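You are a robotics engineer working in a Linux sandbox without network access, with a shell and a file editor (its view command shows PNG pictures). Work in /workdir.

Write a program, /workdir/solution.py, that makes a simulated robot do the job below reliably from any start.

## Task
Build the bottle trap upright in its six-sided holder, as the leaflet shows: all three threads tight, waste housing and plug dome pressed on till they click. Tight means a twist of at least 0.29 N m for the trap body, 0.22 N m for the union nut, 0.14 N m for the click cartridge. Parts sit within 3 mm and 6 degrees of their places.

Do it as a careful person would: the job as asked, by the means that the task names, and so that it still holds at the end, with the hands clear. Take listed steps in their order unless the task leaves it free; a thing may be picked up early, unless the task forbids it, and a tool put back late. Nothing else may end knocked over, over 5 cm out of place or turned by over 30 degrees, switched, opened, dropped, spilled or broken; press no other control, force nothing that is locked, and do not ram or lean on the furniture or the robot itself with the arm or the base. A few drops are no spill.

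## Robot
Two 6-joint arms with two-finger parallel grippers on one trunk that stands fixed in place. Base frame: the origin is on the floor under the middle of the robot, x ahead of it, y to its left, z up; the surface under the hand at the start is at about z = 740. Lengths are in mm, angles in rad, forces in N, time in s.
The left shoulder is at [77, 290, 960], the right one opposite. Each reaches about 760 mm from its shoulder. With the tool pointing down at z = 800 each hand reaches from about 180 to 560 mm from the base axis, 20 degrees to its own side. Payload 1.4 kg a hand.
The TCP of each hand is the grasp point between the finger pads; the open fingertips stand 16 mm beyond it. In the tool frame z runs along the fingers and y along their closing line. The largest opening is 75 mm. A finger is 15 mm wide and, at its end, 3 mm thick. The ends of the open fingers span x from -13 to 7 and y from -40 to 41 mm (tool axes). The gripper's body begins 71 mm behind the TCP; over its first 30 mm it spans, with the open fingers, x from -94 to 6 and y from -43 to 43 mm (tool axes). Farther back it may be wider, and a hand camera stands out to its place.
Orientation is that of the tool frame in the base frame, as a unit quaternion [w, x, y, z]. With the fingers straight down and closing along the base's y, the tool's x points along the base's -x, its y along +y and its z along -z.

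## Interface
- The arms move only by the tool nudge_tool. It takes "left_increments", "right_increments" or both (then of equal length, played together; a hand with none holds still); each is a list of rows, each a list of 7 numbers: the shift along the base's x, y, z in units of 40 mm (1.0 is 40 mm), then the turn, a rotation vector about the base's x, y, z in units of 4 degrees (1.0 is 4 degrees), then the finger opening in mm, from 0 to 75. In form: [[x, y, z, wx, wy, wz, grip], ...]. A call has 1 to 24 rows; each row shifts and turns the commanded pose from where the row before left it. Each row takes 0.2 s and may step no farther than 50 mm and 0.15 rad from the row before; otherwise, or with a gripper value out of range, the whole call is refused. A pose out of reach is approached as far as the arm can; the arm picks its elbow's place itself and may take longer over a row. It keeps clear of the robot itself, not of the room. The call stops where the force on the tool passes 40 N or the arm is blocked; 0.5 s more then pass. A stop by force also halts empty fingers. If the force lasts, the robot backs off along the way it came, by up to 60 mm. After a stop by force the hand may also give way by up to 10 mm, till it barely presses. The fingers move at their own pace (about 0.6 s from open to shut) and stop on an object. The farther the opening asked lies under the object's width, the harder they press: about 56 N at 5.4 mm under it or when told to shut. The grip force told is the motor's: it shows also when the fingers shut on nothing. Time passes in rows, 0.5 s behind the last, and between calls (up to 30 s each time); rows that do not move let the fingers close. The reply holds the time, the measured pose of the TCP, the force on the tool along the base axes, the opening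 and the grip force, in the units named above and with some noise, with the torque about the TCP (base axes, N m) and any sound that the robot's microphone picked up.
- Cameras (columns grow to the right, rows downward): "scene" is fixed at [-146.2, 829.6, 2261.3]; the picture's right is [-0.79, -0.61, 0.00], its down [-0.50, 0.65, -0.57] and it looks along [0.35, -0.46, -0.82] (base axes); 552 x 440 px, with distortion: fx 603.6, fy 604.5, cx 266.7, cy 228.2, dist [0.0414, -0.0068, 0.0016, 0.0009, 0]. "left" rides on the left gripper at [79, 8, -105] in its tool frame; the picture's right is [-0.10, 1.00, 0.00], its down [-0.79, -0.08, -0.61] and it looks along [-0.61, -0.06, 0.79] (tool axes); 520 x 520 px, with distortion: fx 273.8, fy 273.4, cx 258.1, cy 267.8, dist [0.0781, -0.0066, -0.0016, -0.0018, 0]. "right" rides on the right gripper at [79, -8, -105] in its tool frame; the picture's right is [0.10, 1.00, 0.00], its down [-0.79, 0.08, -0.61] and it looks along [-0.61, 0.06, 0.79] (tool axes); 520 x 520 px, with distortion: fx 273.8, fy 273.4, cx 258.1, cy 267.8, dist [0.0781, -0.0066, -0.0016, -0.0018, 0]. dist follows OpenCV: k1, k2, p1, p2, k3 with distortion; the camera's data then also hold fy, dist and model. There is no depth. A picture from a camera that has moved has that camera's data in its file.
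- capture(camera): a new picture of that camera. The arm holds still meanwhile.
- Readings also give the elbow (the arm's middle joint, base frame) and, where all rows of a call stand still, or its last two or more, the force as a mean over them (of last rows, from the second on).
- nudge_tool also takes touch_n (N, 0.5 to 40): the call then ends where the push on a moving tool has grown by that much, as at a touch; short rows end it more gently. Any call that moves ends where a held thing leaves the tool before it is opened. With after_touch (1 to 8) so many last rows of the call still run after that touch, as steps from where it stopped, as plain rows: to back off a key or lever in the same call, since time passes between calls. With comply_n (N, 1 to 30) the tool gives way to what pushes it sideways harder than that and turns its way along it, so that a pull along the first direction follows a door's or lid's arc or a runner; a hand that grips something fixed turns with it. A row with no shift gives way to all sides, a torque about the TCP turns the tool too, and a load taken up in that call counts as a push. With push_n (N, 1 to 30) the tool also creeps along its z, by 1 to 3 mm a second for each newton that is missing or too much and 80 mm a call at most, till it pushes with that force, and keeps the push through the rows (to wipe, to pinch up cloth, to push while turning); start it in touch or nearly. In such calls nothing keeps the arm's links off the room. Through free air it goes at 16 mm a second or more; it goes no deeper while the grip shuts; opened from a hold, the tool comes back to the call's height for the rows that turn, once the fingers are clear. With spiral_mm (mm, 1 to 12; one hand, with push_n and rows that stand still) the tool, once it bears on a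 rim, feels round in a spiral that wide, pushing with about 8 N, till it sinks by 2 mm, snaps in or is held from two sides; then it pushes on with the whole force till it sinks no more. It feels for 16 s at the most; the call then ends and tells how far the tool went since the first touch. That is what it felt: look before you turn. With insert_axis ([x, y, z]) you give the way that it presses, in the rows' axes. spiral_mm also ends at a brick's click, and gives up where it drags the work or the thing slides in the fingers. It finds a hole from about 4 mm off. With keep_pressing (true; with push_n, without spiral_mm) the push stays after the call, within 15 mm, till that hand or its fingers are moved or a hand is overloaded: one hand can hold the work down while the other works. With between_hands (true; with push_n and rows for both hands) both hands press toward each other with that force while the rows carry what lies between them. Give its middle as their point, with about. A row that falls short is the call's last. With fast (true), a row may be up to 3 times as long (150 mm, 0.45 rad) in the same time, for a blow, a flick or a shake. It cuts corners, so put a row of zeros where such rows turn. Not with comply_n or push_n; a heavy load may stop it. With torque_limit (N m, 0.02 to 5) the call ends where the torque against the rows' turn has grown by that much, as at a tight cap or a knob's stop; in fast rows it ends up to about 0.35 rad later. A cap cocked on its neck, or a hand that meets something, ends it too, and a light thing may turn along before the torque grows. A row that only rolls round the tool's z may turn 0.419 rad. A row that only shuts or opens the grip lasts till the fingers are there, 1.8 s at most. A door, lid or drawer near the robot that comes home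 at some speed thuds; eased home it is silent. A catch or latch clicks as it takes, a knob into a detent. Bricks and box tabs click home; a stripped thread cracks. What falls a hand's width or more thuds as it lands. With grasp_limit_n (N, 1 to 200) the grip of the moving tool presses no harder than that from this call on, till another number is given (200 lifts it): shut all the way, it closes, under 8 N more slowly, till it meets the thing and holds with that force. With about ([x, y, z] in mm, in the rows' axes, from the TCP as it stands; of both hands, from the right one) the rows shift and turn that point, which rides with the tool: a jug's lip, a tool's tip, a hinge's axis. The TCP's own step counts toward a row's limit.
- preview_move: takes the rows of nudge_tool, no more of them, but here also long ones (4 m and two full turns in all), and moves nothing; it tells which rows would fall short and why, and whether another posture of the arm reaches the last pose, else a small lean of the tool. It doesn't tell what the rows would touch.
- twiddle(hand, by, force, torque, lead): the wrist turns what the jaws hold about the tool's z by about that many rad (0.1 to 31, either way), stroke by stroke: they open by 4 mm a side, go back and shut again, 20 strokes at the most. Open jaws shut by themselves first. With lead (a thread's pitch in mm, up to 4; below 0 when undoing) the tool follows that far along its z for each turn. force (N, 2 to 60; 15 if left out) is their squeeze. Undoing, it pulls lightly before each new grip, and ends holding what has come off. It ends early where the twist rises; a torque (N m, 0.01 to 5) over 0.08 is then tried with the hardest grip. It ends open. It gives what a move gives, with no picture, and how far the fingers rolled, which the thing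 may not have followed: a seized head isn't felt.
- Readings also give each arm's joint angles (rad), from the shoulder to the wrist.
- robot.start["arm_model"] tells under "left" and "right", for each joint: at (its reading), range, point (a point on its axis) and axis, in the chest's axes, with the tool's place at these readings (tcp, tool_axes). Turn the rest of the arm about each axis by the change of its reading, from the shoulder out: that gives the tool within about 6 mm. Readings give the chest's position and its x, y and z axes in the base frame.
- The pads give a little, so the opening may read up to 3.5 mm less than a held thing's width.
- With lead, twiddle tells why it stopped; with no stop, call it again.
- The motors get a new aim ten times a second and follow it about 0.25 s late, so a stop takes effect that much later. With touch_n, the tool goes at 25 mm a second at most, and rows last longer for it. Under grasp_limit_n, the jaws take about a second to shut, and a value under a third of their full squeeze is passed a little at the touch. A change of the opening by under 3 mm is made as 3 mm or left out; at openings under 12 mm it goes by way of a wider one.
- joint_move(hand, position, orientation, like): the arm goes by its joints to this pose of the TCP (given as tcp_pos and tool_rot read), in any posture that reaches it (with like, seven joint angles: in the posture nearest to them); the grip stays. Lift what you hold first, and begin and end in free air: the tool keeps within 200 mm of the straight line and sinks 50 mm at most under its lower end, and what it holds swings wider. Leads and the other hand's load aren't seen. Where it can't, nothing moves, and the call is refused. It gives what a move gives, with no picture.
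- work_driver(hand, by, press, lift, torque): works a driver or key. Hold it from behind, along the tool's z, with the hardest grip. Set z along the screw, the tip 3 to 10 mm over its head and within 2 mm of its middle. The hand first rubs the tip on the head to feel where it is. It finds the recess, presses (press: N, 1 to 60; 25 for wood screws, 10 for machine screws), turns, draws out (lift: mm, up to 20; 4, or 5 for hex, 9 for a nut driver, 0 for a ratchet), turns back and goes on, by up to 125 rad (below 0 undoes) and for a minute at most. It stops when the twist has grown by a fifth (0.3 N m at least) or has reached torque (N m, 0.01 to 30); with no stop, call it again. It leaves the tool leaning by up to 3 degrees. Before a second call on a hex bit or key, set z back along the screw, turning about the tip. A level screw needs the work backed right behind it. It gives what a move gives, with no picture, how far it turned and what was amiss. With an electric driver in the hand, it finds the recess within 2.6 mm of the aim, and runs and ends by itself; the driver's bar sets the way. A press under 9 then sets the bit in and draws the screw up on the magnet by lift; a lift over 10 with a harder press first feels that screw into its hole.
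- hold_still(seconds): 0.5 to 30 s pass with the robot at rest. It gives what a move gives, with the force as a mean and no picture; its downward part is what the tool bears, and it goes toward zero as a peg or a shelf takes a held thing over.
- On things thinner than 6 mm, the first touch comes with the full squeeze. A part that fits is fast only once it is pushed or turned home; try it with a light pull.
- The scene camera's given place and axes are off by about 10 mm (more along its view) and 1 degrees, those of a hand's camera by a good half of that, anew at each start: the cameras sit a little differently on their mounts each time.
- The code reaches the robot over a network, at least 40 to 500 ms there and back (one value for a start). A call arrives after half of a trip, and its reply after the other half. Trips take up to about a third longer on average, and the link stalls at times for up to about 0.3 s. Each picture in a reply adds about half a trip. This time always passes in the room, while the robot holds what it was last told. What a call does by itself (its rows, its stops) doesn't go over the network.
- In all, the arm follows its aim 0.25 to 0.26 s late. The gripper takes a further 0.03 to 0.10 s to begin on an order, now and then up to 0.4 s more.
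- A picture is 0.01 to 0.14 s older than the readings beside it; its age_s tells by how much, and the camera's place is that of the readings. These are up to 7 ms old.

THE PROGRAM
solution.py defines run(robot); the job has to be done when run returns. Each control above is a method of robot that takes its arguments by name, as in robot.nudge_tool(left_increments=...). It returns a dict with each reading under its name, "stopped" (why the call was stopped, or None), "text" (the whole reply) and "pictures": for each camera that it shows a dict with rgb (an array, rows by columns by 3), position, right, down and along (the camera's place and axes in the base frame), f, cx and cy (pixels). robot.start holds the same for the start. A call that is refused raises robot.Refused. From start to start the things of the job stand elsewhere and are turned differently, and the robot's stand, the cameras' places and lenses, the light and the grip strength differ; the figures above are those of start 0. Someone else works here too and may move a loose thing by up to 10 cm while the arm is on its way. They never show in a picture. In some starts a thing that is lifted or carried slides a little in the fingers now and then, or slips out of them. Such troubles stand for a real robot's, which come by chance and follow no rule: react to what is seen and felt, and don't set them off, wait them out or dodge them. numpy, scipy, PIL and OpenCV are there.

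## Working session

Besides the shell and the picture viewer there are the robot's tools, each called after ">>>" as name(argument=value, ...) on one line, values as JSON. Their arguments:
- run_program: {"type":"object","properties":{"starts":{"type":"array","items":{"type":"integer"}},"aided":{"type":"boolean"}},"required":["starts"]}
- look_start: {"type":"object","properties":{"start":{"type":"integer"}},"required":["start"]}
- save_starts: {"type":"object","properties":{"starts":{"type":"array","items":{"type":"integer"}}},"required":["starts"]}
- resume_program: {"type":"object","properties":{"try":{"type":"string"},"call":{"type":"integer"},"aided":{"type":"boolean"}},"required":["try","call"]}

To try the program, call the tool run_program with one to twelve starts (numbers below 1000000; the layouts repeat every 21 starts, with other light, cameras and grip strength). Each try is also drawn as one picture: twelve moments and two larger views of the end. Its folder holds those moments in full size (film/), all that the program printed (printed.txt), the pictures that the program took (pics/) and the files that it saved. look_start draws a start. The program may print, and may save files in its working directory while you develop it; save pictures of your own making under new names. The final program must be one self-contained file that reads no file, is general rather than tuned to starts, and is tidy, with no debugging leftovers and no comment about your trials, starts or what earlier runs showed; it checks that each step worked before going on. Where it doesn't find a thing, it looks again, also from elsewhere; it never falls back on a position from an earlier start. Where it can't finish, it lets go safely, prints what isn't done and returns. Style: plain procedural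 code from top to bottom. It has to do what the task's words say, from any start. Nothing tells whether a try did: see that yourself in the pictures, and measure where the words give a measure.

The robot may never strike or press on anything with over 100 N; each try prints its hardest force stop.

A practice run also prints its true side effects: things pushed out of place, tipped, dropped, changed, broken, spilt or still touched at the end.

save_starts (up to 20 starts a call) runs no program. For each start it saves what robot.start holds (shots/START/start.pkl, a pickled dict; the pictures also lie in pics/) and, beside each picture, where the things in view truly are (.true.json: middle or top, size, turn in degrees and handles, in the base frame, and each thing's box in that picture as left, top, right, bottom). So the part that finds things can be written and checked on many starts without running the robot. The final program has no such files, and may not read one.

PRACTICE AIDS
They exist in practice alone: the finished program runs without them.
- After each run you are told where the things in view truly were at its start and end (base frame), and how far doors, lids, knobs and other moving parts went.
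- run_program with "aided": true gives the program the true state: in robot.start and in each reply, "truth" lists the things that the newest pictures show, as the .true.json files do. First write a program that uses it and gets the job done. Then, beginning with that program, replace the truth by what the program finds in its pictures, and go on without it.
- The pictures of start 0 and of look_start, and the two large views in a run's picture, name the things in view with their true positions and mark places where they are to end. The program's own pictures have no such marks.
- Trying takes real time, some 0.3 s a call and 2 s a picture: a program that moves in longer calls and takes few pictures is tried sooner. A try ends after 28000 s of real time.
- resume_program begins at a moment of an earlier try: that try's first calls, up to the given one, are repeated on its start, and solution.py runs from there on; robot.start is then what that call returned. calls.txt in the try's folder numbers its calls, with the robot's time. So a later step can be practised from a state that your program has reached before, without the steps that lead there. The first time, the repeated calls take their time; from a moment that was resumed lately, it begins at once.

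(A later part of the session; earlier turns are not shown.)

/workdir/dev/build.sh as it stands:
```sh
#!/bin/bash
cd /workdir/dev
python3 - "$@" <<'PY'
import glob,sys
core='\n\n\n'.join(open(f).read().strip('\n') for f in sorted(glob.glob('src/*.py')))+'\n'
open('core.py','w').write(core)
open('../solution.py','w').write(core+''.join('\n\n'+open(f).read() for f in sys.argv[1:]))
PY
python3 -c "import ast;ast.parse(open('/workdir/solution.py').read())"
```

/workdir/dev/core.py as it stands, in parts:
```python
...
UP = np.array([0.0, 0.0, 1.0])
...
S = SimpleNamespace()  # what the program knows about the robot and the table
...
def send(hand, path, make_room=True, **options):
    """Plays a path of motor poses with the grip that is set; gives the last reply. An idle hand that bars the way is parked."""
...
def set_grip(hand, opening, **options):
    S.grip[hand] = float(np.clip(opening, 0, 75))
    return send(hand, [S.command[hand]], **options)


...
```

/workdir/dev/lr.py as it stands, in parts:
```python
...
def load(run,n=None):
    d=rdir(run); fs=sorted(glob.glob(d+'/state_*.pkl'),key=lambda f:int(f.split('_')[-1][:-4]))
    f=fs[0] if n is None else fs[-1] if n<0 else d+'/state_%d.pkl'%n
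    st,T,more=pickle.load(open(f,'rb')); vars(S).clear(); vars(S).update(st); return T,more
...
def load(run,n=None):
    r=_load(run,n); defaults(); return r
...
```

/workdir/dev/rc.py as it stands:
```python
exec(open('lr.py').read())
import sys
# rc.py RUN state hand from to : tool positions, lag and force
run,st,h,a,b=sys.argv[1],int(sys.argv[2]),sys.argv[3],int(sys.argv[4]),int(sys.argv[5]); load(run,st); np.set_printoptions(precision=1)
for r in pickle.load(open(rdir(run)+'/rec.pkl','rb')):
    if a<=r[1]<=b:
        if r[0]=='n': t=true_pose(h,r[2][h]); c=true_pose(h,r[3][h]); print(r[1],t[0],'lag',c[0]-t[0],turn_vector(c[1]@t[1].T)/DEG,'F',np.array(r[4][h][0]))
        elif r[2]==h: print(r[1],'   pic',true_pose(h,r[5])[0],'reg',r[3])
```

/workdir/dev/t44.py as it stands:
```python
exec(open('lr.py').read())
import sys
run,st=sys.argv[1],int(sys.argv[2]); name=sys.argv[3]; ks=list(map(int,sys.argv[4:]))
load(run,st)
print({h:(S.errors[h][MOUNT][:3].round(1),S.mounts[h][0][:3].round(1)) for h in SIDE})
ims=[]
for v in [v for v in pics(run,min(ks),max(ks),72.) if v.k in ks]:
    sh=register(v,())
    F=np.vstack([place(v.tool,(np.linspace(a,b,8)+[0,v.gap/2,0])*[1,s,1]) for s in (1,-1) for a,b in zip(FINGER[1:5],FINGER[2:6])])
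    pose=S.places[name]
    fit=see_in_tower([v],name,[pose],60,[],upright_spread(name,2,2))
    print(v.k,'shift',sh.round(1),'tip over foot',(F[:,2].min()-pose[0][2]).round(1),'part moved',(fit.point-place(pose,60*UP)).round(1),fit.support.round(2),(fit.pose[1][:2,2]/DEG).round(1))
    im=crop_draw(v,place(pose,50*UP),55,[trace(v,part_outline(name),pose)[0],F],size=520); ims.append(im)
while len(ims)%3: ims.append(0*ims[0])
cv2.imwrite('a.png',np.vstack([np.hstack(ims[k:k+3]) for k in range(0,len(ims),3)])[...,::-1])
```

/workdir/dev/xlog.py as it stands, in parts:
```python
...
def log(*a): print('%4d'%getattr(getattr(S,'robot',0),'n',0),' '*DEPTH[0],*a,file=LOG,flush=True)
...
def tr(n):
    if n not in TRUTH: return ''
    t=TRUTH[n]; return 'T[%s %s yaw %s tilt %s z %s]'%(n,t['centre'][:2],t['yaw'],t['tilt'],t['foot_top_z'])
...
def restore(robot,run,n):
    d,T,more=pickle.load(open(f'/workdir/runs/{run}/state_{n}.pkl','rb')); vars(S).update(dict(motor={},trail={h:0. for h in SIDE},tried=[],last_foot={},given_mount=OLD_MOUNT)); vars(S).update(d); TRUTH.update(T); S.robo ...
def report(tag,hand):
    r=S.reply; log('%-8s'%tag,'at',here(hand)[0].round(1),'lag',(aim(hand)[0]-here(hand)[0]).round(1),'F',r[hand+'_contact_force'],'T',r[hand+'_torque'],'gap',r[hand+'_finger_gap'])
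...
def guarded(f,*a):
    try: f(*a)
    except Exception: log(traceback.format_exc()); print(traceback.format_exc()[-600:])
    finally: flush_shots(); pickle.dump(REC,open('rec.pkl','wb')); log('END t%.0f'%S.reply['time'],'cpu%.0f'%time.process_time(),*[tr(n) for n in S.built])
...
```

View /workdir/dev/a.png

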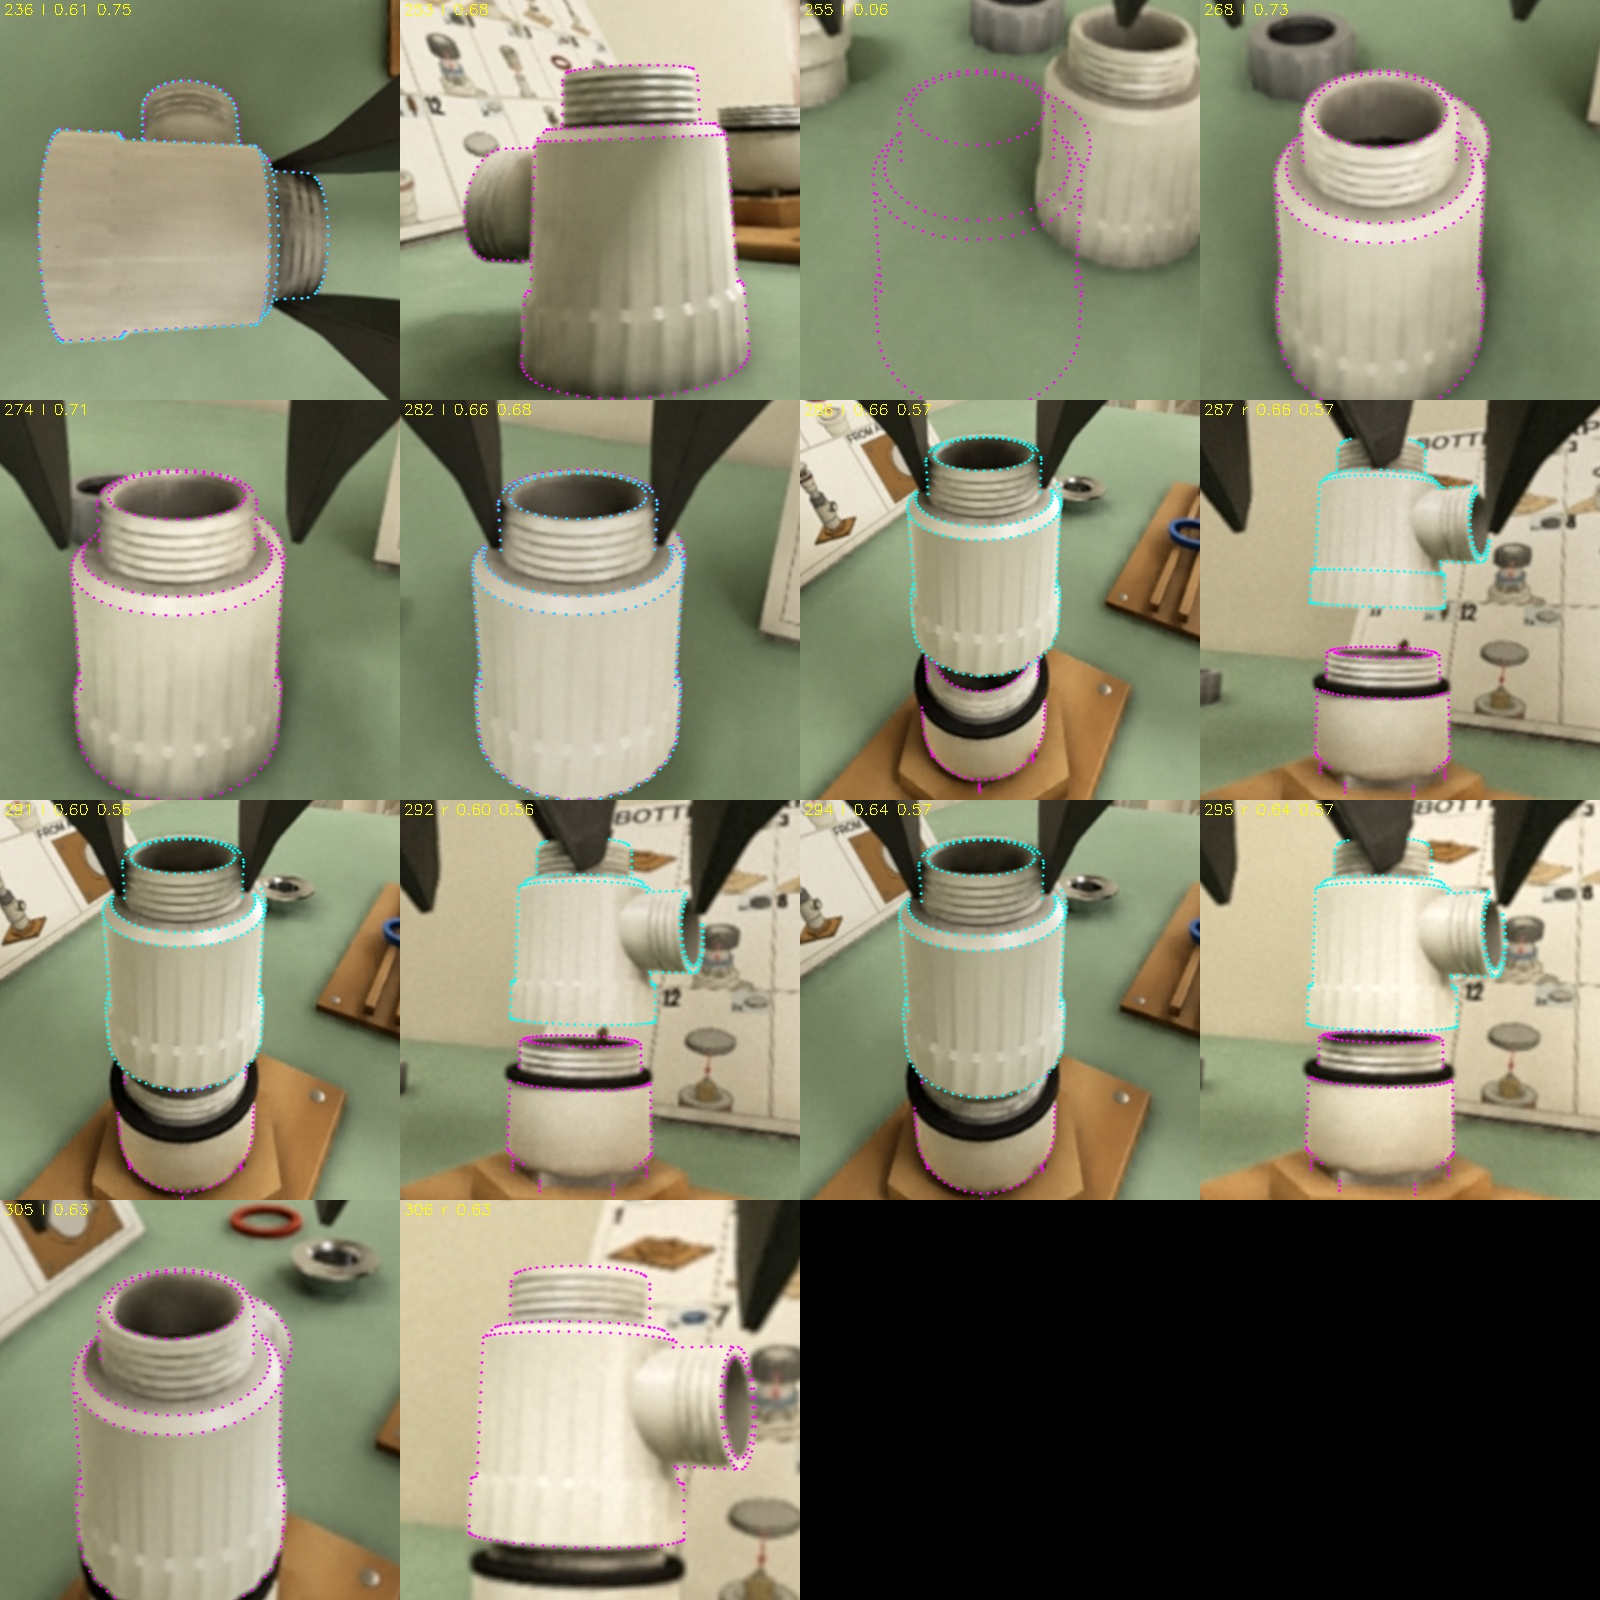

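```bash
cd /workdir/dev; python3 rc.py 071_start119 306 left 321 362; cat xlog.py | sed -n 1,200p
```

```text
321    pic [517.9  99.2 877.5] reg [-2.4  0.3  0.2]
322 [516.7  98.5 876.4] lag [ 0.4 -1.  -0.4] [-0.  -0.3  0.2] F [-7.   4.4 -1.6]
323 [516.9  98.  877.8] lag [ 0.5 -1.1 -1.3] [-0.1 -0.3  0.3] F [-2.7  2.3 -0.7]
324 [517.6  97.1 877.4] lag [-0.1 -0.5 -1.2] [ 0.1 -0.2 -0.1] F [-4.5  2.6 -0.6]
325 [517.7  97.  877.3] lag [-0.4 -0.1 -1.3] [ 0.1 -0.3 -0.2] F [-2.8  1.3 -1.1]
326 [515.9  98.2 876.2] lag [ 1.  -1.  -0.2] [-0.1 -0.2 -0.2] F [ 7.5 -4.9  0.9]
327 [517.8  96.9 877.8] lag [-0.1 -0.1 -1.2] [ 0.  -0.1 -0.3] F [-4.   2.8 -0.4]
328 [517.9  97.1 877.5] lag [-0.2 -0.3 -0.9] [-0.   0.  -0.2] F [ 3.4 -2.   1.5]
329 [517.5 104.7 877.1] lag [ 3.2  1.5 -1.8] [ 0.4 -0.1 -0.4] F [ 4.4 -1.9  2.4]
330 [517.6 105.1 876.7] lag [ 3.1  1.1 -1.4] [ 0.3 -0.1 -0.4] F [0.  0.4 1.3]
331 [517.3  98.8 876. ] lag [-0.2 -1.3 -1. ] [-0.1 -0.1 -0.1] F [-8.4  4.5 -0.4]
332 [516.9  98.1 876.1] lag [ 0.2 -0.6 -1.1] [-0.1 -0.1  0.2] F [ 2.8 -1.3  3.1]
333 [518.1 105.3 875.4] lag [ 2.5  0.9 -1.1] [ 0.1  0.1 -0.4] F [-5.6  1.   0.5]
334 [520.4 104.8 874.8] lag [ 0.2  1.4 -0.5] [ 0.1  0.1 -0.4] F [-4.   0.1 -1.2]
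335 [517.3  97.5 874.1] lag [-0.2 -0.1 -0.1] [-0.1 -0.1 -0.2] F [-6.5  4.9 -1.4]
336 [517.1  97.6 874.4] lag [ 0.  -0.1 -0.4] [-0.   0.  -0.1] F [-1.9  1.7 -1. ]
337 [518.1 104.5 873.4] lag [ 2.5  1.7 -0.1] [ 0.3 -0.3 -0.8] F [-7.9  2.3 -0.2]
338 [518.7 105.1 872.8] lag [1.9 1.1 0.5] [ 0.2 -0.2 -0.4] F [-0.9 -0.1  0.1]
339 [517.5  97.1 872.9] lag [-0.4  0.3  0.1] [-0.1 -0.2 -0.3] F [-5.6  4.3 -0.8]
340 [517.3  97.2 873.2] lag [-0.2  0.3 -0.2] [ 0.  -0.1 -0.2] F [-0.2 -0.2  0.3]
341 [518.3 104.9 872.3] lag [2.3 1.3 0. ] [ 0.2 -0.4 -0.6] F [-7.8  1.6  0.5]
342 [519.1 104.8 872.4] lag [ 1.5  1.4 -0.1] [ 0.3 -0.2 -0.4] F [-1.5 -0.9  0.8]
343 [517.2  97.6 871.9] lag [-0.1 -0.2  0.1] [ 0.1 -0.3 -0.2] F [-1.1  1.4 -0.2]
344 [516.6  98.4 871.5] lag [ 0.5 -1.   0.5] [-0.3 -0.4 -0.1] F [ 3.  -0.6  2.8]
345 [519.7 105.3 870.4] lag [1.  0.9 0.9] [-0.1  0.  -0.7] F [-7.8  2.2  0.4]
346 [520.4 105.  870.7] lag [0.2 1.2 0.6] [-0.1  0.1 -0.6] F [ 5.3 -2.3  0.7]
347 [517.8  97.3 870.2] lag [-0.7  0.2  0.8] [-0.   0.  -0.2] F [-4.9  3.  -1.3]
348 [516.7  97.  870.2] lag [0.4 0.5 0.8] [ 0.2 -0.1 -0.3] F [-3.2  1.7 -0.4]
349 [517.   97.1 869.8] lag [0.1 0.3 1.2] [-0.  -0.3 -0.2] F [-0.2 -1.2  0.5]
350 [515.6  97.9 868.2] lag [0.9 0.9 2.8] [-0.3 -0.3 -0.5] F [ 4.2 -2.6 -0.1]
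351    pic [515.7  98.1 867.9] reg [-0. -0. -0.]
352 [515.5  98.9 870.8] lag [0.2 0.6 2.7] [-0.5 -0.1 -0.5] F [ 1.8 -1.4 -0.7]
353 [514.4  98.  871.9] lag [0.5 1.5 2.5] [-0.3 -0.1 -0.2] F [-2.   0.8 -1.1]
354 [513.5  98.9 872.3] lag [1.2 1.1 2.4] [-0.3 -0.2 -0.1] F [ 3.6 -2.  -0.1]
355 [514.6  98.5 873.3] lag [0.6 1.6 1.4] [-0.2  0.  -0. ] F [-2.3  0.5 -0.4]
356 [514.6  98.5 873.3] lag [0.3 1.9 0.8] [-0.2  0.1  0.1] F [-2.4  0.2 -0.3]
357 [513.9  99.2 872.1] lag [0.8 1.4 1.6] [-0.2  0.   0.1] F [ 1.9 -1.  -0.2]
358 [514.1  99.2 872.5] lag [0.7 1.5 1.2] [-0.2  0.   0.1] F [ 0.6 -0.7 -0.1]
359 [514.3  99.  872.2] lag [0.4 1.7 1.5] [-0.2  0.  -0.1] F [ 1.4 -0.9  0. ]
360 [514.8  99.5 870.6] lag [0.5 1.8 2.4] [-0.3 -0.3 -0.3] F [-2.3  0.4 -1.2]
361    pic [515.   99.6 870.6] reg [-0. -0. -0.]
362 [514.6 100.3 872. ] lag [0.1 1.4 2.1] [-0.4 -0.3 -0.4] F [ 3.4 -1.5  0.5]
import pickle, time, os, traceback
SHORT={'trap cup':'cup','cup seal':'seal','trap body':'body','dip tube':'tube','cone washer':'washer','union nut':'nut','waste housing':'housing','basin gasket':'gasket','waste strainer':'strainer','click cartridge':'cartridge','plug dome':'dome'}
TRUTH={}; VERB=[0]; LOG=open('log.txt','w'); DEPTH=[0]; OPEN=[]; NSHOT=[0]
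exec(open('/workdir/dev/dbg.py').read())
def log(*a): print('%4d'%getattr(getattr(S,'robot',0),'n',0),' '*DEPTH[0],*a,file=LOG,flush=True)
class Spy:
    def __init__(s,r,n=0): s.r=r; s.start=r.start; s.take(r.start); s.n=n; s.Refused=r.Refused
    def take(s,reply):
        for t in reply.get('truth') or []:
            if t['name'] in SHORT: TRUTH[SHORT[t['name']]]=t
        return reply
    def __getattr__(s,n):
        def call(**k):
            s.n+=1; r=s.take(getattr(s.r,n)(**k))
            if n!='capture' and (r['stopped'] and 'torque' not in str(r['stopped']) or 'heard' in r['text'] or 'reach' in r['text']): log('!!',r['stopped'],extra_text(r)[:200])
            return r
        return call
def extra_text(r): return ' | '.join(l for l in r['text'].split('\n') if not l.startswith(('left_','right_','time','chest','head pan','left joints allow','right joints allow','stops so far')) and l.strip())
def tr(n):
    if n not in TRUTH: return ''
    t=TRUTH[n]; return 'T[%s %s yaw %s tilt %s z %s]'%(n,t['centre'][:2],t['yaw'],t['tilt'],t['foot_top_z'])
def checkpoint(**more):
    pickle.dump(({k:v for k,v in vars(S).items() if k not in('robot','finds')},TRUTH,more),open('state_%d.pkl'%S.robot.n,'wb'))
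def restore(robot,run,n):
    d,T,more=pickle.load(open(f'/workdir/runs/{run}/state_{n}.pkl','rb')); vars(S).update(dict(motor={},trail={h:0. for h in SIDE},tried=[],last_foot={},given_mount=OLD_MOUNT)); vars(S).update(d); TRUTH.update(T); S.robot=Spy(robot,n); return more
def report(tag,hand):
    r=S.reply; log('%-8s'%tag,'at',here(hand)[0].round(1),'lag',(aim(hand)[0]-here(hand)[0]).round(1),'F',r[hand+'_contact_force'],'T',r[hand+'_torque'],'gap',r[hand+'_finger_gap'])
def flush_shots():
    for v,k in OPEN:
        M=[m for m in v.marks if len(m[1])]
        if len(M)>3: M=[max(M,key=lambda m:m[0])]
        if not M: continue
        P=np.vstack([m[1] for m in M]); c=(P.min(0)+P.max(0))/2
        try:
            im=crop_draw(v,c,max(norm(P-c).max()*1.1,35),[m[1] for m in M],size=400)
            cv2.putText(im,'%d %s '%(k,v.hand[0])+' '.join('%.2f'%m[0] for m in M),(3,14),0,.5,(255,255,0),1); cv2.imwrite('s%04d.jpg'%k,im[...,::-1])
        except Exception: pass
    del OPEN[:-1]
def wrap_fn(name,before=None,after=None,indent=True):
    f=globals()[name]
    def g(*a,**k):
        if before: before(*a,**k)
        DEPTH[0]+=indent
        try: r=f(*a,**k)
        finally: DEPTH[0]-=indent
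        if after: after(r,*a,**k)
        return r
    globals()[name]=g
def _looked(v,cam):
    if len(OPEN)>1: flush_shots()
    v.marks=[]; OPEN.append((v,S.robot.n))
wrap_fn('look',after=_looked)
def _located(f,views,outline,*a):
    for view in views:
        if any(view is v for v,_ in OPEN) and not S.unseen: view.marks.append((f.support,trace(view,outline,f.pose)[0]))
wrap_fn('locate',after=_located)
REC=[]
wrap_fn('note',after=lambda r,*a: hasattr(S,'command') and REC.append(('n',S.robot.n,dict(S.read),dict(S.command),{h:(r[h+'_contact_force'],r[h+'_torque']) for h in SIDE})),indent=False)
def _reg(s,view,others):
    REC.append(('r',S.robot.n,view.hand,s,view.marks[-1][0] if view.marks else 0,view.read))
    log('reg',view.hand[0],s.round(1),'%.2f/%d'%(view.marks[-1][0],len(view.marks[-1][1])) if view.marks else ''); view.marks=[]
wrap_fn('register',after=_reg)
wrap_fn('see_in_tower',after=lambda f,views,name,poses,anchor,*a: log('see',name,'%.2f(%.2f)/%d'%(f.support,f.least,f.count),'moved',(f.point-place(poses[0],anchor*UP)).round(1),'at',(f.point-S.fixed['holder'][0]).round(1),'lean',(f.pose[1][:2,2]/DEG).round(1),tr(name)))
wrap_fn('see_resting',after=lambda f,view,name,pose,within: log('resting',name,within,'%.2f/%d'%(f.support,f.count),(f.pose[0]-pose[0]).round(1),(turn_vector(f.pose[1]@pose[1].T)/DEG).round(1),tr(name)))
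wrap_fn('see_held',after=lambda f,view,name: log('held',name,'%.2f/%d'%(f.support,f.count),(compose(invert(view.tool),f.pose)[0]-S.hold[view.hand].pose[0]).round(1),(turn_vector(compose(invert(view.tool),f.pose)[1]@S.hold[view.hand].pose[1].T)/DEG).round(1),'gap',view.gap,tr(name)))
def _stage(tag):
    def f(*a,**k):
        checkpoint(stage=tag,args=a); log('=====',tag,*[x for x in a if isinstance(x,str)],'t%.0f'%S.reply['time'],'cpu%.0f'%time.process_time())
    return f
for _n in ('build_in','put_in','tighten','shift_part','check_seat','flatten_ring'): wrap_fn(_n,before=_stage(_n))
wrap_fn('take',before=lambda n,h,w,*a: log('take',n,h,w[0],(np.array(w[1:])/DEG).round(),'q2 %.2f'%inverse(h,compose(S.places[n],grasp(n,*w)),True)[2]),after=lambda r,n,h,*a: log('taken',r,'gap',S.gap[h]))
wrap_fn('plan_direct',after=lambda r,n,o: log('direct',n,len(o),'%.2f'%r[0]))
wrap_fn('plan_move',after=lambda r,n,*a: log('move',n,'%.2f'%r[0],r[3][0].round() if len(r)>1 else ''))
FITS=[]
wrap_fn('fit_resting',after=lambda f,v,n,*a: FITS.append((f,n)))
wrap_fn('find_parts',before=lambda *a,**k: FITS.clear(),after=lambda r,v,names,*a,**k: log('found',len(v),'missing',r,' '.join('%s %.2f%s'%(n,max([f.score for f,m in FITS if m==n],default=0),centre_of(n,S.places[n]).round() if n in S.places else '') for n in names)))
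wrap_fn('find_again',before=lambda n,near,*a,**k: log('FIND AGAIN',n,near.round(),tr(n)),after=lambda r,n,*a,**k: log('found again',S.places[n][0].round(),S.places[n][1][:,2],tr(n)))
wrap_fn('survey',after=lambda r: log('holder',S.fixed['holder'][0],bearing(S.fixed['holder'][1][:,0])/DEG,'leaflet',S.fixed['leaflet'][0],*[tr(n) for n in PARTS]))
wrap_fn('watch',after=lambda r,h,*a: log('watch',S.watcher,here(h)[0].round()))
wrap_fn('lower',after=lambda r,h,s,ax,d,*a: report('lowered %.1f of %.1f'%(r,d),h))
wrap_fn('press',after=lambda r,h,m: report('pressed %s'%r,h))
wrap_fn('see_seated',after=lambda f,n,*a: log('SEAT',n,'%.2f'%f.support,f.miss.round(1),(f.lean[:2]/DEG).round(1)))
wrap_fn('press_ring',before=lambda n,h,l: log('PRESS RING',n,l.round(2)))
def _trouble(self,*a): Exception.__init__(self,*a); log('TROUBLE',*a)
Trouble.__init__=_trouble
wrap_fn('plan_strokes',after=lambda r,*a: log('strokes',(np.array(r)/DEG).round()))
wrap_fn('screw',before=lambda *a: VERB.__setitem__(0,1),after=lambda r,n,h: (VERB.__setitem__(0,0),log('screwed',n,round(r/DEG))))
wrap_fn('send',after=lambda r,h,p,*a,**k: VERB[0] and (VERB[0]>1 or len(p)<3 and S.grip[h]==0 and not k or 'torque_limit' in k) and report('send%d'%len(p),h),indent=False)
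_run=run
def guarded(f,*a):
    try: f(*a)
    except Exception: log(traceback.format_exc()); print(traceback.format_exc()[-600:])
    finally: flush_shots(); pickle.dump(REC,open('rec.pkl','wb')); log('END t%.0f'%S.reply['time'],'cpu%.0f'%time.process_time(),*[tr(n) for n in S.built])
def run(robot): guarded(_run,Spy(robot))
```

```bash
cd /workdir/dev; python3 t44.py 071_start119 306 body 321 351 361 371 380 388; python3 - <<'E'
import pickle
for r in pickle.load(open('/workdir/runs/071_start119/rec.pkl','rb')):
    if r[0]=='n' and 340<=r[1]<=362: print(r[1],r[4]['left'])
E
sed -n 343,352p ../runs/071_start119/calls.txt; tail -20 ../runs/071_start119/printed.txt
```

```text
{'left': (array([13.1, -2.4, -4.3]), array([12.7, -2.7, -4. ])), 'right': (array([-1.2, -2. ,  1.7]), array([-1.4, -1.7,  1.3]))}
321 shift [-1.8  1.6  0.2] tip over foot 59.2 part moved [ 0.2  0.3 -0.5] 0.72 [1.2 0.2]
351 shift [-0. -0. -0.] tip over foot 49.3 part moved [-0.5 -0.5 -1. ] 0.14 [-1.  -0.5]
361 shift [-0. -0. -0.] tip over foot 52.0 part moved [-0.7 -0.7 -1.8] 0.09 [ 0.1 -0.9]
371 shift [-0. -0. -0.] tip over foot 52.0 part moved [ 0.4  0.8 -0.5] 0.09 [0.8 0.6]
380 shift [-0. -0. -0.] tip over foot 52.1 part moved [1.  0.3 0.8] 0.07 [ 0.2 -0.1]
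388 shift [-0. -0. -0.] tip over foot 51.0 part moved [0.9 0.8 0.4] 0.05 [-0.3 -0.3]
340 ([-0.2, -0.2, 0.3], [-0.04, 0.02, 0.01])
341 ([-7.8, 1.6, 0.5], [0.02, 0.01, 0.06])
342 ([-1.5, -0.9, 0.8], [-0.02, 0.05, 0.04])
343 ([-1.1, 1.4, -0.2], [-0.04, -0.01, 0.01])
344 ([3.0, -0.6, 2.8], [-0.04, 0.06, 0.0])
345 ([-7.8, 2.2, 0.4], [0.01, -0.05, 0.09])
346 ([5.3, -2.3, 0.7], [0.05, 0.04, 0.01])
347 ([-4.9, 3.0, -1.3], [-0.04, 0.02, -0.05])
348 ([-3.2, 1.7, -0.4], [0.01, -0.01, -0.03])
349 ([-0.2, -1.2, 0.5], [-0.03, 0.02, 0.01])
350 ([4.2, -2.6, -0.1], [0.01, 0.06, 0.0])
352 ([1.8, -1.4, -0.7], [-0.04, -0.02, 0.01])
353 ([-2.0, 0.8, -1.1], [-0.05, -0.02, -0.01])
354 ([3.6, -2.0, -0.1], [0.03, 0.03, 0.0])
355 ([-2.3, 0.5, -0.4], [0.0, -0.01, 0.02])
356 ([-2.4, 0.2, -0.3], [-0.02, 0.0, -0.03])
357 ([1.9, -1.0, -0.2], [0.0, -0.01, 0.0])
358 ([0.6, -0.7, -0.1], [0.02, 0.02, -0.04])
359 ([1.4, -0.9, 0.0], [-0.01, 0.0, 0.02])
360 ([-2.3, 0.4, -1.2], [-0.01, 0.0, 0.05])
362 ([3.4, -1.5, 0.5], [0.01, -0.05, 0.03])
343 574.9 s nudge_tool
344 576.5 s nudge_tool
345 582.0 s nudge_tool
346 583.0 s nudge_tool
347 587.5 s nudge_tool
348 588.9 s nudge_tool
349 590.4 s nudge_tool
350 591.7 s nudge_tool
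351 591.9 s capture
352 593.5 s nudge_tool
the body doesn't get tight: trying again
the body doesn't get tight: trying again
the body doesn't get tight: trying again
Stopped, as the body doesn't get tight. Not done: body, tube, washer, nut, housing, gasket, strainer, cartridge, dome
```

View /workdir/dev/a.png

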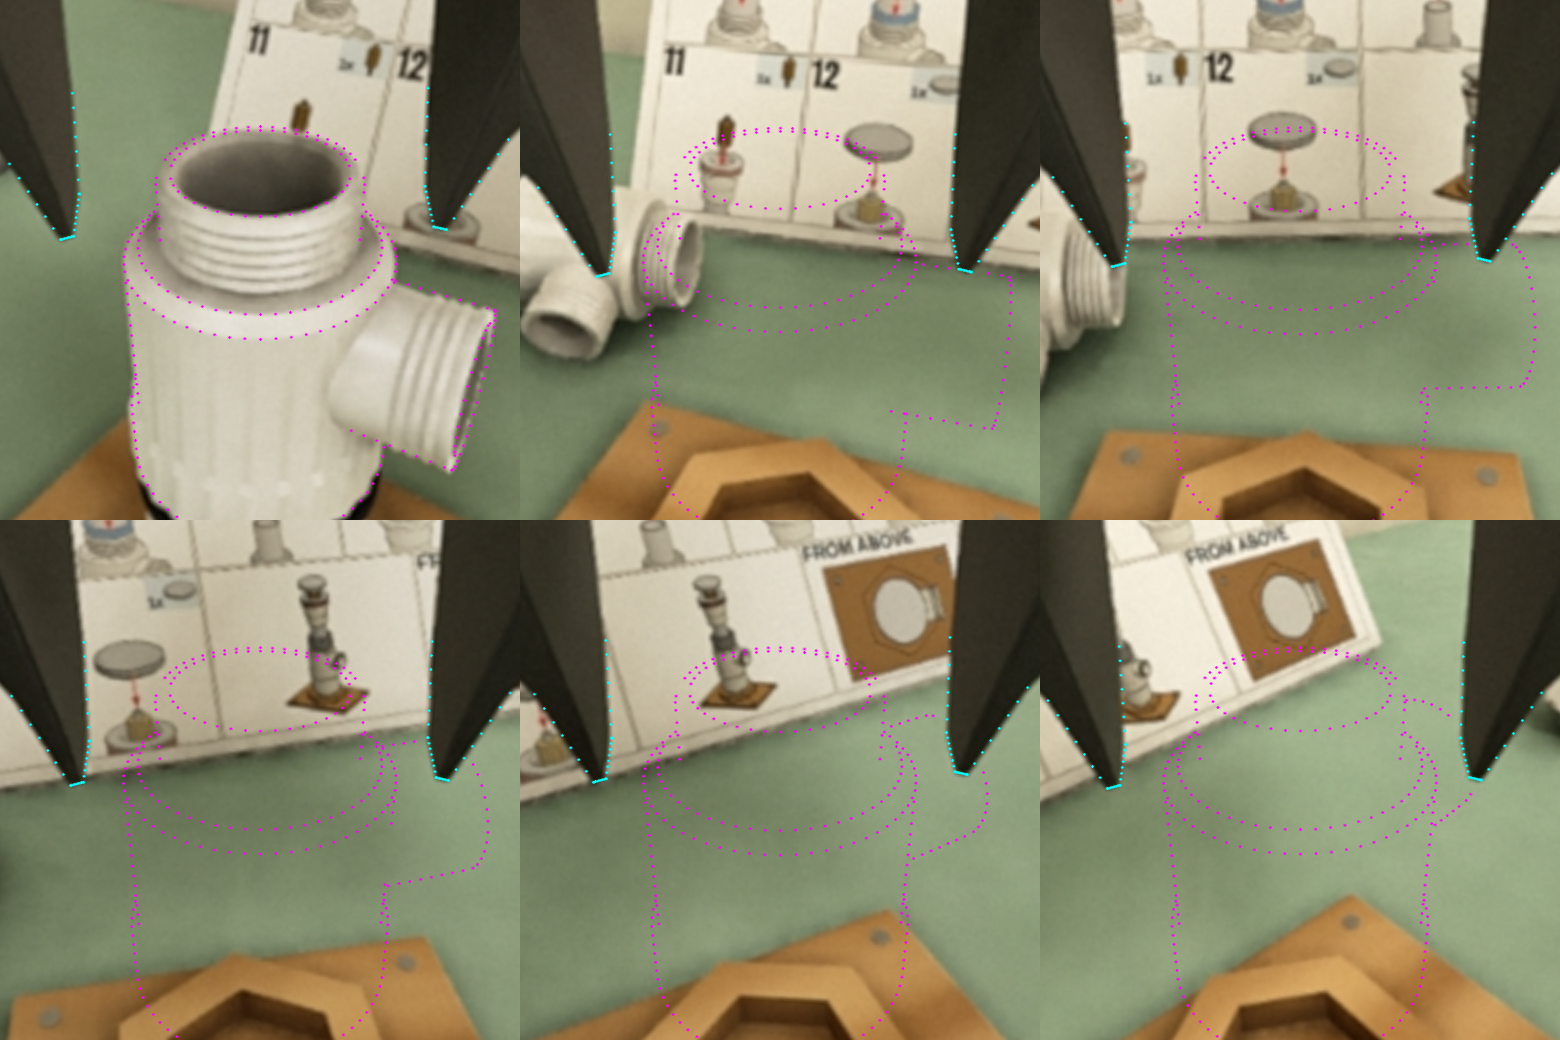

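```bash
cd /workdir/dev; cat r2.py | head -30; sed -n 110,214p src/30_move.py
```

```text
CASES=[('068_start107',None),('068_start103',None),('068_start98',None)]
CASES=[(r,int([l for l in open(f'/workdir/runs/{r}/log.txt') if '===== tighten body' in l][0].split()[0])) for r,_ in CASES]
def main(robot):
    def miss(c):
        r=pickle.load(open('/workdir/runs/%s/state_%d.pkl'%c,'rb'))[0]['reply']
        return sum(norm(np.subtract(r[h+'_tcp_pos'],robot.start[h+'_tcp_pos'])) for h in SIDE)
    more=restore(robot,*min(CASES,key=miss)); name='body'
    hand=min(SIDE,key=lambda hand: norm(S.fixed["holder"][0]-shoulder(hand))); S.watcher=None; park(OTHER[hand])
    foot,axes=S.places[name]; S.grip[hand]=72.; tilt,first,last=plan_strokes(name,foot,hand,72.); middle=(first+last)/2
    off=close_in(hand,stroke_pose(name,foot,middle,tilt))+aim(hand)[0]-here(hand)[0]
    def go(a,b,step,lift=0,**k):
        A=np.linspace(a,b,int(abs(a-b)/(step*DEG))+2)[1:]
        return follow(hand,[stroke_pose(name,foot+off+lift*UP*(i<len(A)-2),x,tilt) for i,x in enumerate(A)],**k)
    at=middle; total=0
    for stroke in range(2):
        go(at,last,6.5,2.5); set_grip(hand,0,grasp_limit_n=200); look(hand); log('gripped',S.gap[hand],tr('body'),tr('cup'))
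        A=np.linspace(last,first,6)
        for a,b in zip(A,A[1:]):
            r=go(a,b,5,torque_limit=0.25); look(hand); report('ccw %.0f'%((b-last)/DEG),hand); log(r['stopped'],extra_text(r)[:100],tr('body'),tr('cup'))
            if r['stopped']: break
        at=first+wrap(bearing(-aim(hand)[1][:,0])-first); total+=at-last; set_grip(hand,72); look(hand); log('open',tr('body'),tr('cup'))
    S.places[name]=foot,rz(total)@axes
    let_loose(hand,72); tighten(name); log('final',tr('body'),tr('cup'))
def run(robot): guarded(main,robot)
            return send(hand, line_steps(S.command[hand], rest[0], 5) + rest[1:], False, **options)
        if ended:
            break
    return reply


def joint_steps(hand, start, goal, step=35.0):
    """Motor angles along the way from one posture to another, a row apart."""
    probe = [forward(hand, start + (goal - start) * u) for u in np.linspace(0, 1, 7)]
    length = 6 * max(max(norm(b[0] - a[0]) / step, norm(turn_vector(b[1] @ a[1].T)) / 0.125)
                     for a, b in zip(probe, probe[1:]))
    return np.linspace(start, goal, int(length) + 2)[1:]


def line_steps(start, goal, step):
    """Poses along the straight way from one pose to another."""
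    shift, turning = goal[0] - start[0], turn_vector(goal[1] @ start[1].T)
    rows = int(max(norm(shift) / step, norm(turning) / 0.1)) + 1
    return [(start[0] + shift * k / rows, turn(turning * k / rows) @ start[1]) for k in range(1, rows + 1)]


def follow(hand, poses, **options):
    return send(hand, [forward(hand, motor_joints(hand, pose)) for pose in poses], **options)


def go_straight(hand, pose, step=15.0, **options):
    return follow(hand, line_steps(aim(hand), pose, step), **options)


def shift_by(hand, shift, step=15.0, **options):
    at, R = aim(hand)
    return go_straight(hand, (at + shift, R), step, **options)


def set_grip(hand, opening, **options):
    S.grip[hand] = float(np.clip(opening, 0, 75))
    return send(hand, [S.command[hand]], **options)


def find_way(hand, start, goal):
    """Postures that lead from one to another clear of everything, or None. Trees of ways grow from both ends till they meet."""
    room_at = room_for(hand)

    def room(q):
        return room_at(real_pose(hand, q, S.errors[hand]))

    def free(a, b):
        return all(room(q) + 2 > min(25, *(there + 0.3 * norm(forward(hand, q)[0] - at) for there, at in ends))
                   for q in joint_steps(hand, a, b, 20)[::-1])

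    def nearest(ways, q):
        return min(ways, key=lambda way: norm((way[-1] - q) * [2, 2, 1.5, 1, 1, 0.7]))

    def cut_short(way):
        ahead = next(k for k in range(len(way) - 1, 0, -1) if k == 1 or free(way[0], way[k]))
        return [way[ahead]] + (cut_short(way[ahead:]) if ahead < len(way) - 1 else [])

    ends = [(room(q), forward(hand, q)[0]) for q in (start, goal)]
    if ends[1][0] < 0:
        return None
    if free(start, goal):
        return [goal]
    random, trees = np.random.default_rng(len(S.tried)), ([[start]], [[goal]])
    for k in range(900):
        spread = random.uniform(0.1, 0.4 + k / 400)
        toward = start + random.random() * (goal - start) + spread * (0.6 * random.normal(size=6) + [0, -0.8, 0, 0, 0, 0])
        way = nearest(trees[k % 2], toward)
        stop = np.clip(way[-1] + (toward - way[-1]) * random.uniform(0.2, 1), JOINT_LOW + 0.1, JOINT_HIGH - 0.1)
        if free(way[-1], stop):
            trees[k % 2].append(way + [stop])
            first, last = nearest(trees[0], stop), nearest(trees[1], stop)
            if free(first[-1], last[-1]):
                return cut_short(first + last[::-1])
    return None


def travel(hand, pose, make_room=True):
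    """Takes the hand to a pose by a way that is clear; the other hand makes room if it has to."""
    if S.grip[hand] and abs(S.grip[hand] - S.gap[hand]) > 5:
        set_grip(hand, S.grip[hand])
    for _ in range(3):
        q = inverse(hand, S.command[hand], loose=True)
        way = find_way(hand, q, motor_joints(hand, pose))
        if way is None and make_room:
            park(OTHER[hand], False)
            way = find_way(hand, q, motor_joints(hand, pose))
        if way is None:
            raise Trouble(f"no clear way for the {hand} hand")
        path = [forward(hand, step) for a, b in zip([q, *way], way) for step in joint_steps(hand, a, b)]
        if send(hand, path, make_room)["stopped"]:
            break
        miss = norm(here(hand)[0] - pose[0])
        if miss > 4.5:
            S.command[hand] = S.read[hand]
        if miss < 30:
            return go_straight(hand, pose) if miss > 4.5 else S.reply
    raise Trouble(f"the {hand} hand was stopped on its way")


def park(hand, make_room=True):
    pose = np.array([215, 470 * SIDE[hand], 1010.0]), tool(0.8 * SIDE[hand], 0.3)
    if S.watcher == hand:
        S.watcher = None
    if norm(aim(hand)[0] - pose[0]) > 25:
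        travel(hand, pose, make_room)
```

```bash
cd /workdir/dev; cat > r3.py <<'E'
from scipy.linalg import expm, logm
def M4(p): T=np.eye(4); T[:3,:3]=p[1]; T[:3,3]=p[0]; return T
def main(robot):
    restore(robot,'071_start119',306); S.robot.n=344
    R={r[1]:r for r in pickle.load(open('/workdir/runs/071_start119/rec.pkl','rb')) if r[0]=='n'}
    S.command=dict(R[344][3]); S.read=dict(R[344][2]); hand='left'; S.grip[hand]=0.
    def shot(tag):
        r=S.robot.capture(camera='left'); report(tag,hand); log(tr('body'),tr('cup'))
    def arc(a,b,n,lift=0):
        L=logm(M4(b)@np.linalg.inv(M4(a))).real; out=[]
        for k in range(1,n+1):
            T=expm(L*k/n)@M4(a); out.append((T[:3,3]+lift*UP*(k<n-1),T[:3,:3]))
        return out
    P=arc(R[344][3][hand],R[345][3][hand],25)
    send(hand,P[:12]); shot('half'); send(hand,P[12:]); shot('end')
    set_grip(hand,72); shot('open')
    P=arc(R[345][3][hand],R[347][3][hand],19,2.5)
    for k in range(0,19,3): send(hand,P[k:k+3]); shot('back%d'%k)
    set_grip(hand,0,grasp_limit_n=200); shot('shut')
def run(robot): guarded(main,robot)
E
./build.sh xlog.py r3.py
```

```text
(no output)
```

>>> resume_program(try="071_start119", call=344, aided=true)

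```text
start 119: the program ran to its end; ended at 597 s after 22 calls; force stops 0; side effects: bt body is still touched; picture: runs/072_start119/film.png
truly, at the start (base frame, mm): trap cup middle [359.0, 132.0, 769.0], turned -26.0 degrees; cup seal middle [462.0, -61.0, 756.0], turned -92.0 degrees; dip tube middle [460.0, 485.0, 790.0], turned -129.0 degrees; cone washer middle [465.0, -135.0, 758.0], turned -90.0 degrees; basin gasket middle [669.0, -235.0, 744.0], turned 137.0 degrees; waste strainer middle [583.0, -170.0, 751.0], turned 90.0 degrees; trap body middle [520.0, 277.0, 766.0], turned 152.0 degrees; union nut middle [654.0, 381.0, 752.0], turned -98.0 degrees; waste housing middle [544.0, 430.0, 764.0], turned 10.0 degrees; click cartridge middle [435.0, -354.0, 751.0], turned -174.0 degrees; plug dome middle [326.0, -179.0, 751.0], turned 114.0 degrees
truly, at the end (base frame, mm): trap cup middle [520.0, 100.0, 777.0], turned -31.0 degrees; cup seal middle [520.0, 100.0, 794.0], turned -51.0 degrees; dip tube middle [460.0, 485.0, 790.0], turned -129.0 degrees; cone washer middle [465.0, -135.0, 758.0], turned -90.0 degrees; basin gasket middle [669.0, -235.0, 744.0], turned 137.0 degrees; waste strainer middle [583.0, -170.0, 751.0], turned 90.0 degrees; trap body middle [527.0, 105.0, 833.0], turned 43.0 degrees; union nut middle [654.0, 381.0, 752.0], turned -98.0 degrees; waste housing middle [544.0, 430.0, 764.0], turned 10.0 degrees; click cartridge middle [435.0, -354.0, 751.0], turned -174.0 degrees; plug dome middle [326.0, -179.0, 751.0], turned 114.0 degrees; leaflet middle [808.0, 54.0, 873.0], turned -82.0 degrees
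```

```bash
cd /workdir/dev; cat ../runs/072_start119/log.txt | sed 's/  */ /g' | cut -c1-170; ls ../runs/071_start119/film; grep -n "" ../runs/071_start119/calls.txt | sed -n '340,350p'; cat ../runs/072_start119/calls.txt | tail -25 | head -8
```

```text
 346 half at [515.9 103.4 871.1] lag [ 0. -0.6 0.4] F [2.0, -0.6, 3.3] T [0.01, 0.1, 0.06] gap 39.8
 346 T[body [517.0, 108.0] yaw 104.0 tilt 1 z [797.0, 870.0]] T[cup [520.0, 100.0] yaw -33.0 tilt 1 z [748.0, 807.0]]
 348 end at [519.9 105.5 870.7] lag [0.8 0.7 0.7] F [-7.4, 1.9, -0.3] T [0.0, -0.02, 0.1] gap 39.8
 348 T[body [526.0, 105.0] yaw 41.0 tilt 1 z [797.0, 870.0]] T[cup [520.0, 100.0] yaw -33.0 tilt 1 z [748.0, 807.0]]
 350 open at [520.7 105.4 870.4] lag [-0.1 0.8 0.9] F [-1.5, 0.4, -1.1] T [-0.02, -0.01, 0.07] gap 71.8
 350 T[body [526.0, 106.0] yaw 43.0 tilt 0 z [797.0, 869.0]] T[cup [520.0, 100.0] yaw -31.0 tilt 0 z [748.0, 806.0]]
 352 back0 at [518.4 106. 871.8] lag [ 0.4 -0.3 1.9] F [5.0, -1.3, -0.7] T [0.0, 0.06, -0.02] gap 71.8
 352 T[body [526.0, 106.0] yaw 43.0 tilt 0 z [797.0, 869.0]] T[cup [520.0, 100.0] yaw -31.0 tilt 0 z [748.0, 806.0]]
 354 back3 at [517.3 104.8 871.9] lag [-0. -0.1 1.6] F [3.5, -1.1, 0.0] T [-0.01, 0.02, 0.02] gap 71.8
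 354 T[body [526.0, 106.0] yaw 43.0 tilt 0 z [797.0, 869.0]] T[cup [520.0, 100.0] yaw -31.0 tilt 0 z [748.0, 806.0]]
 356 back6 at [516.5 103.8 873.3] lag [-0.3 -0.5 0.2] F [-2.5, 1.6, -1.1] T [-0.02, 0.0, -0.03] gap 71.8
 356 T[body [526.0, 106.0] yaw 43.0 tilt 0 z [797.0, 869.0]] T[cup [520.0, 100.0] yaw -31.0 tilt 0 z [748.0, 806.0]]
 358 back9 at [516.3 101.7 874.4] lag [-0.6 -0.2 -1. ] F [-3.1, 1.5, -1.1] T [0.0, -0.02, -0.02] gap 71.8
 358 T[body [526.0, 106.0] yaw 43.0 tilt 0 z [797.0, 869.0]] T[cup [520.0, 100.0] yaw -31.0 tilt 0 z [748.0, 806.0]]
 360 back12 at [516.5 99.9 874.3] lag [-0.6 -0.3 -0.9] F [0.0, -1.1, 0.6] T [0.01, 0.06, -0.02] gap 71.8
 360 T[body [526.0, 106.0] yaw 43.0 tilt 0 z [797.0, 869.0]] T[cup [520.0, 100.0] yaw -31.0 tilt 0 z [748.0, 806.0]]
 362 back15 at [517.5 98.1 872.3] lag [-0.8 -0.1 -1.3] F [-6.1, 2.8, -0.4] T [-0.05, -0.01, -0.05] gap 71.8
 362 T[body [526.0, 106.0] yaw 43.0 tilt 0 z [797.0, 869.0]] T[cup [520.0, 100.0] yaw -31.0 tilt 0 z [748.0, 806.0]]
 364 back18 at [517.4 97.4 872.1] lag [-0.3 0. -1.1] F [7.3, -3.4, 0.9] T [0.03, 0.01, 0.0] gap 71.8
 364 T[body [526.0, 106.0] yaw 43.0 tilt 0 z [797.0, 869.0]] T[cup [520.0, 100.0] yaw -31.0 tilt 0 z [748.0, 806.0]]
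 366 shut at [517.9 97.1 872.4] lag [-0.7 0.3 -1.4] F [4.2, -2.4, 0.0] T [0.06, -0.01, -0.04] gap 39.9
 366 T[body [527.0, 105.0] yaw 43.0 tilt 1 z [797.0, 870.0]] T[cup [520.0, 100.0] yaw -31.0 tilt 1 z [748.0, 807.0]]
 366 END t596 cpu1 T[cup [520.0, 100.0] yaw -31.0 tilt 1 z [748.0, 807.0]] T[seal [520.0, 100.0] yaw -51.0 tilt 1 z [792.0, 797.0]] T[body [527.0, 105.0] yaw 43.0 tilt 1 
00_0s.png
01_23s.png
02_62s.png
03_90s.png
04_129s.png
05_200s.png
06_280s.png
07_353s.png
08_505s.png
09_633s.png
10_820s.png
11_892s.png
340:340 563.8 s nudge_tool
341:341 569.3 s nudge_tool
342:342 570.4 s nudge_tool
343:343 574.9 s nudge_tool
344:344 576.5 s nudge_tool
345:345 582.0 s nudge_tool
346:346 583.0 s nudge_tool
347:347 587.5 s nudge_tool
348:348 588.9 s nudge_tool
349:349 590.4 s nudge_tool
350:350 591.7 s nudge_tool
342 570.4 s nudge_tool
343 574.9 s nudge_tool
344 576.5 s nudge_tool
345 579.6 s nudge_tool
346 579.8 s capture
347 583.2 s nudge_tool
348 583.4 s capture
349 584.5 s nudge_tool
```

```bash
cd /workdir/dev; ls ../runs/071_start119/pics | grep png | sed -n '60,100p' | tr '\n' ' '; tail -1 ../runs/071_start119/log.txt; python3 - <<'E'
import cv2,glob,numpy as np
fs=sorted(glob.glob('/workdir/runs/071_start119/pics/*left.png'))
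print(fs[-40:])
E
```

```text
171_left.png 172_right.png 176_left.png 177_right.png 179_left.png 180_right.png 182_left.png 183_right.png 186_left.png 187_right.png 188_left.png 190_right.png 194_left.png 200_left.png 209_left.png 223_left.png 228_right.png 237_right.png 242_right.png 252_left.png 260_left.png 269_left.png 287_left.png 289_left.png 294_left.png 296_left.png 299_left.png 301_left.png 305_left.png 311_left.png 319_left.png 324_left.png 325_right.png 329_left.png 330_right.png 332_left.png 333_right.png 343_left.png 344_right.png 349_left.png 351_left.png  624  END t892 cpu162 T[cup [618.0, 274.0] yaw -170.0 tilt 91 z [730.0, 809.0]] T[seal [620.0, 256.0] yaw -157.0 tilt 91 z [738.0, 802.0]] T[body [619.0, 217.0] yaw -171.0 tilt 91 z [727.0, 806.0]]
['/workdir/runs/071_start119/pics/349_left.png', '/workdir/runs/071_start119/pics/351_left.png', '/workdir/runs/071_start119/pics/360_left.png', '/workdir/runs/071_start119/pics/392_left.png', '/workdir/runs/071_start119/pics/403_left.png', '/workdir/runs/071_start119/pics/413_left.png', '/workdir/runs/071_start119/pics/422_left.png', '/workdir/runs/071_start119/pics/430_left.png', '/workdir/runs/071_start119/pics/441_left.png', '/workdir/runs/071_start119/pics/447_left.png', '/workdir/runs/071_start119/pics/455_left.png', '/workdir/runs/071_start119/pics/457_left.png', '/workdir/runs/071_start119/pics/464_left.png', '/workdir/runs/071_start119/pics/473_left.png', '/workdir/runs/071_start119/pics/479_left.png', '/workdir/runs/071_start119/pics/487_left.png', '/workdir/runs/071_start119/pics/494_left.png', '/workdir/runs/071_start119/pics/503_left.png', '/workdir/runs/071_start119/pics/513_left.png', '/workdir/runs/071_start119/pics/518_left.png', '/workdir/runs/071_start119/pics/526_left.png', '/workdir/runs/071_start119/pics/528_left.png',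 '/workdir/runs/071_start119/pics/537_left.png', '/workdir/runs/071_start119/pics/547_left.png', '/workdir/runs/071_start119/pics/557_left.png', '/workdir/runs/071_start119/pics/562_left.png', '/workdir/runs/071_start119/pics/572_left.png', '/workdir/runs/071_start119/pics/579_left.png', '/workdir/runs/071_start119/pics/586_left.png', '/workdir/runs/071_start119/pics/591_left.png', '/workdir/runs/071_start119/pics/602_left.png', '/workdir/runs/071_start119/pics/604_left.png', '/workdir/runs/071_start119/pics/610_left.png', '/workdir/runs/071_start119/pics/617_left.png', '/workdir/runs/071_start119/pics/625_left.png', '/workdir/runs/071_start119/pics/632_left.png', '/workdir/runs/071_start119/pics/639_left.png', '/workdir/runs/071_start119/pics/646_left.png', '/workdir/runs/071_start119/pics/652_left.png', '/workdir/runs/071_start119/pics/662_left.png']
```

```bash
cd /workdir/dev; cat > r3.py <<'E'
def main(robot):
    restore(robot,'071_start119',306); S.robot.n=347
    R={r[1]:r for r in pickle.load(open('/workdir/runs/071_start119/rec.pkl','rb')) if r[0]=='n'}
    S.command=dict(R[347][3]); S.read=dict(R[347][2]); hand='left'; S.grip[hand]=72.
    def shot(tag):
        r=S.robot.capture(camera='left'); report(tag,hand); log(tr('body'),tr('cup'))
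    shot('start'); S.robot.capture(camera='scene'); log(tr('body'),tr('cup'))
    set_grip(hand,0,grasp_limit_n=200); shot('shut'); log(S.reply['text'])
def run(robot): guarded(main,robot)
E
./build.sh xlog.py r3.py
```

```text
(no output)
```

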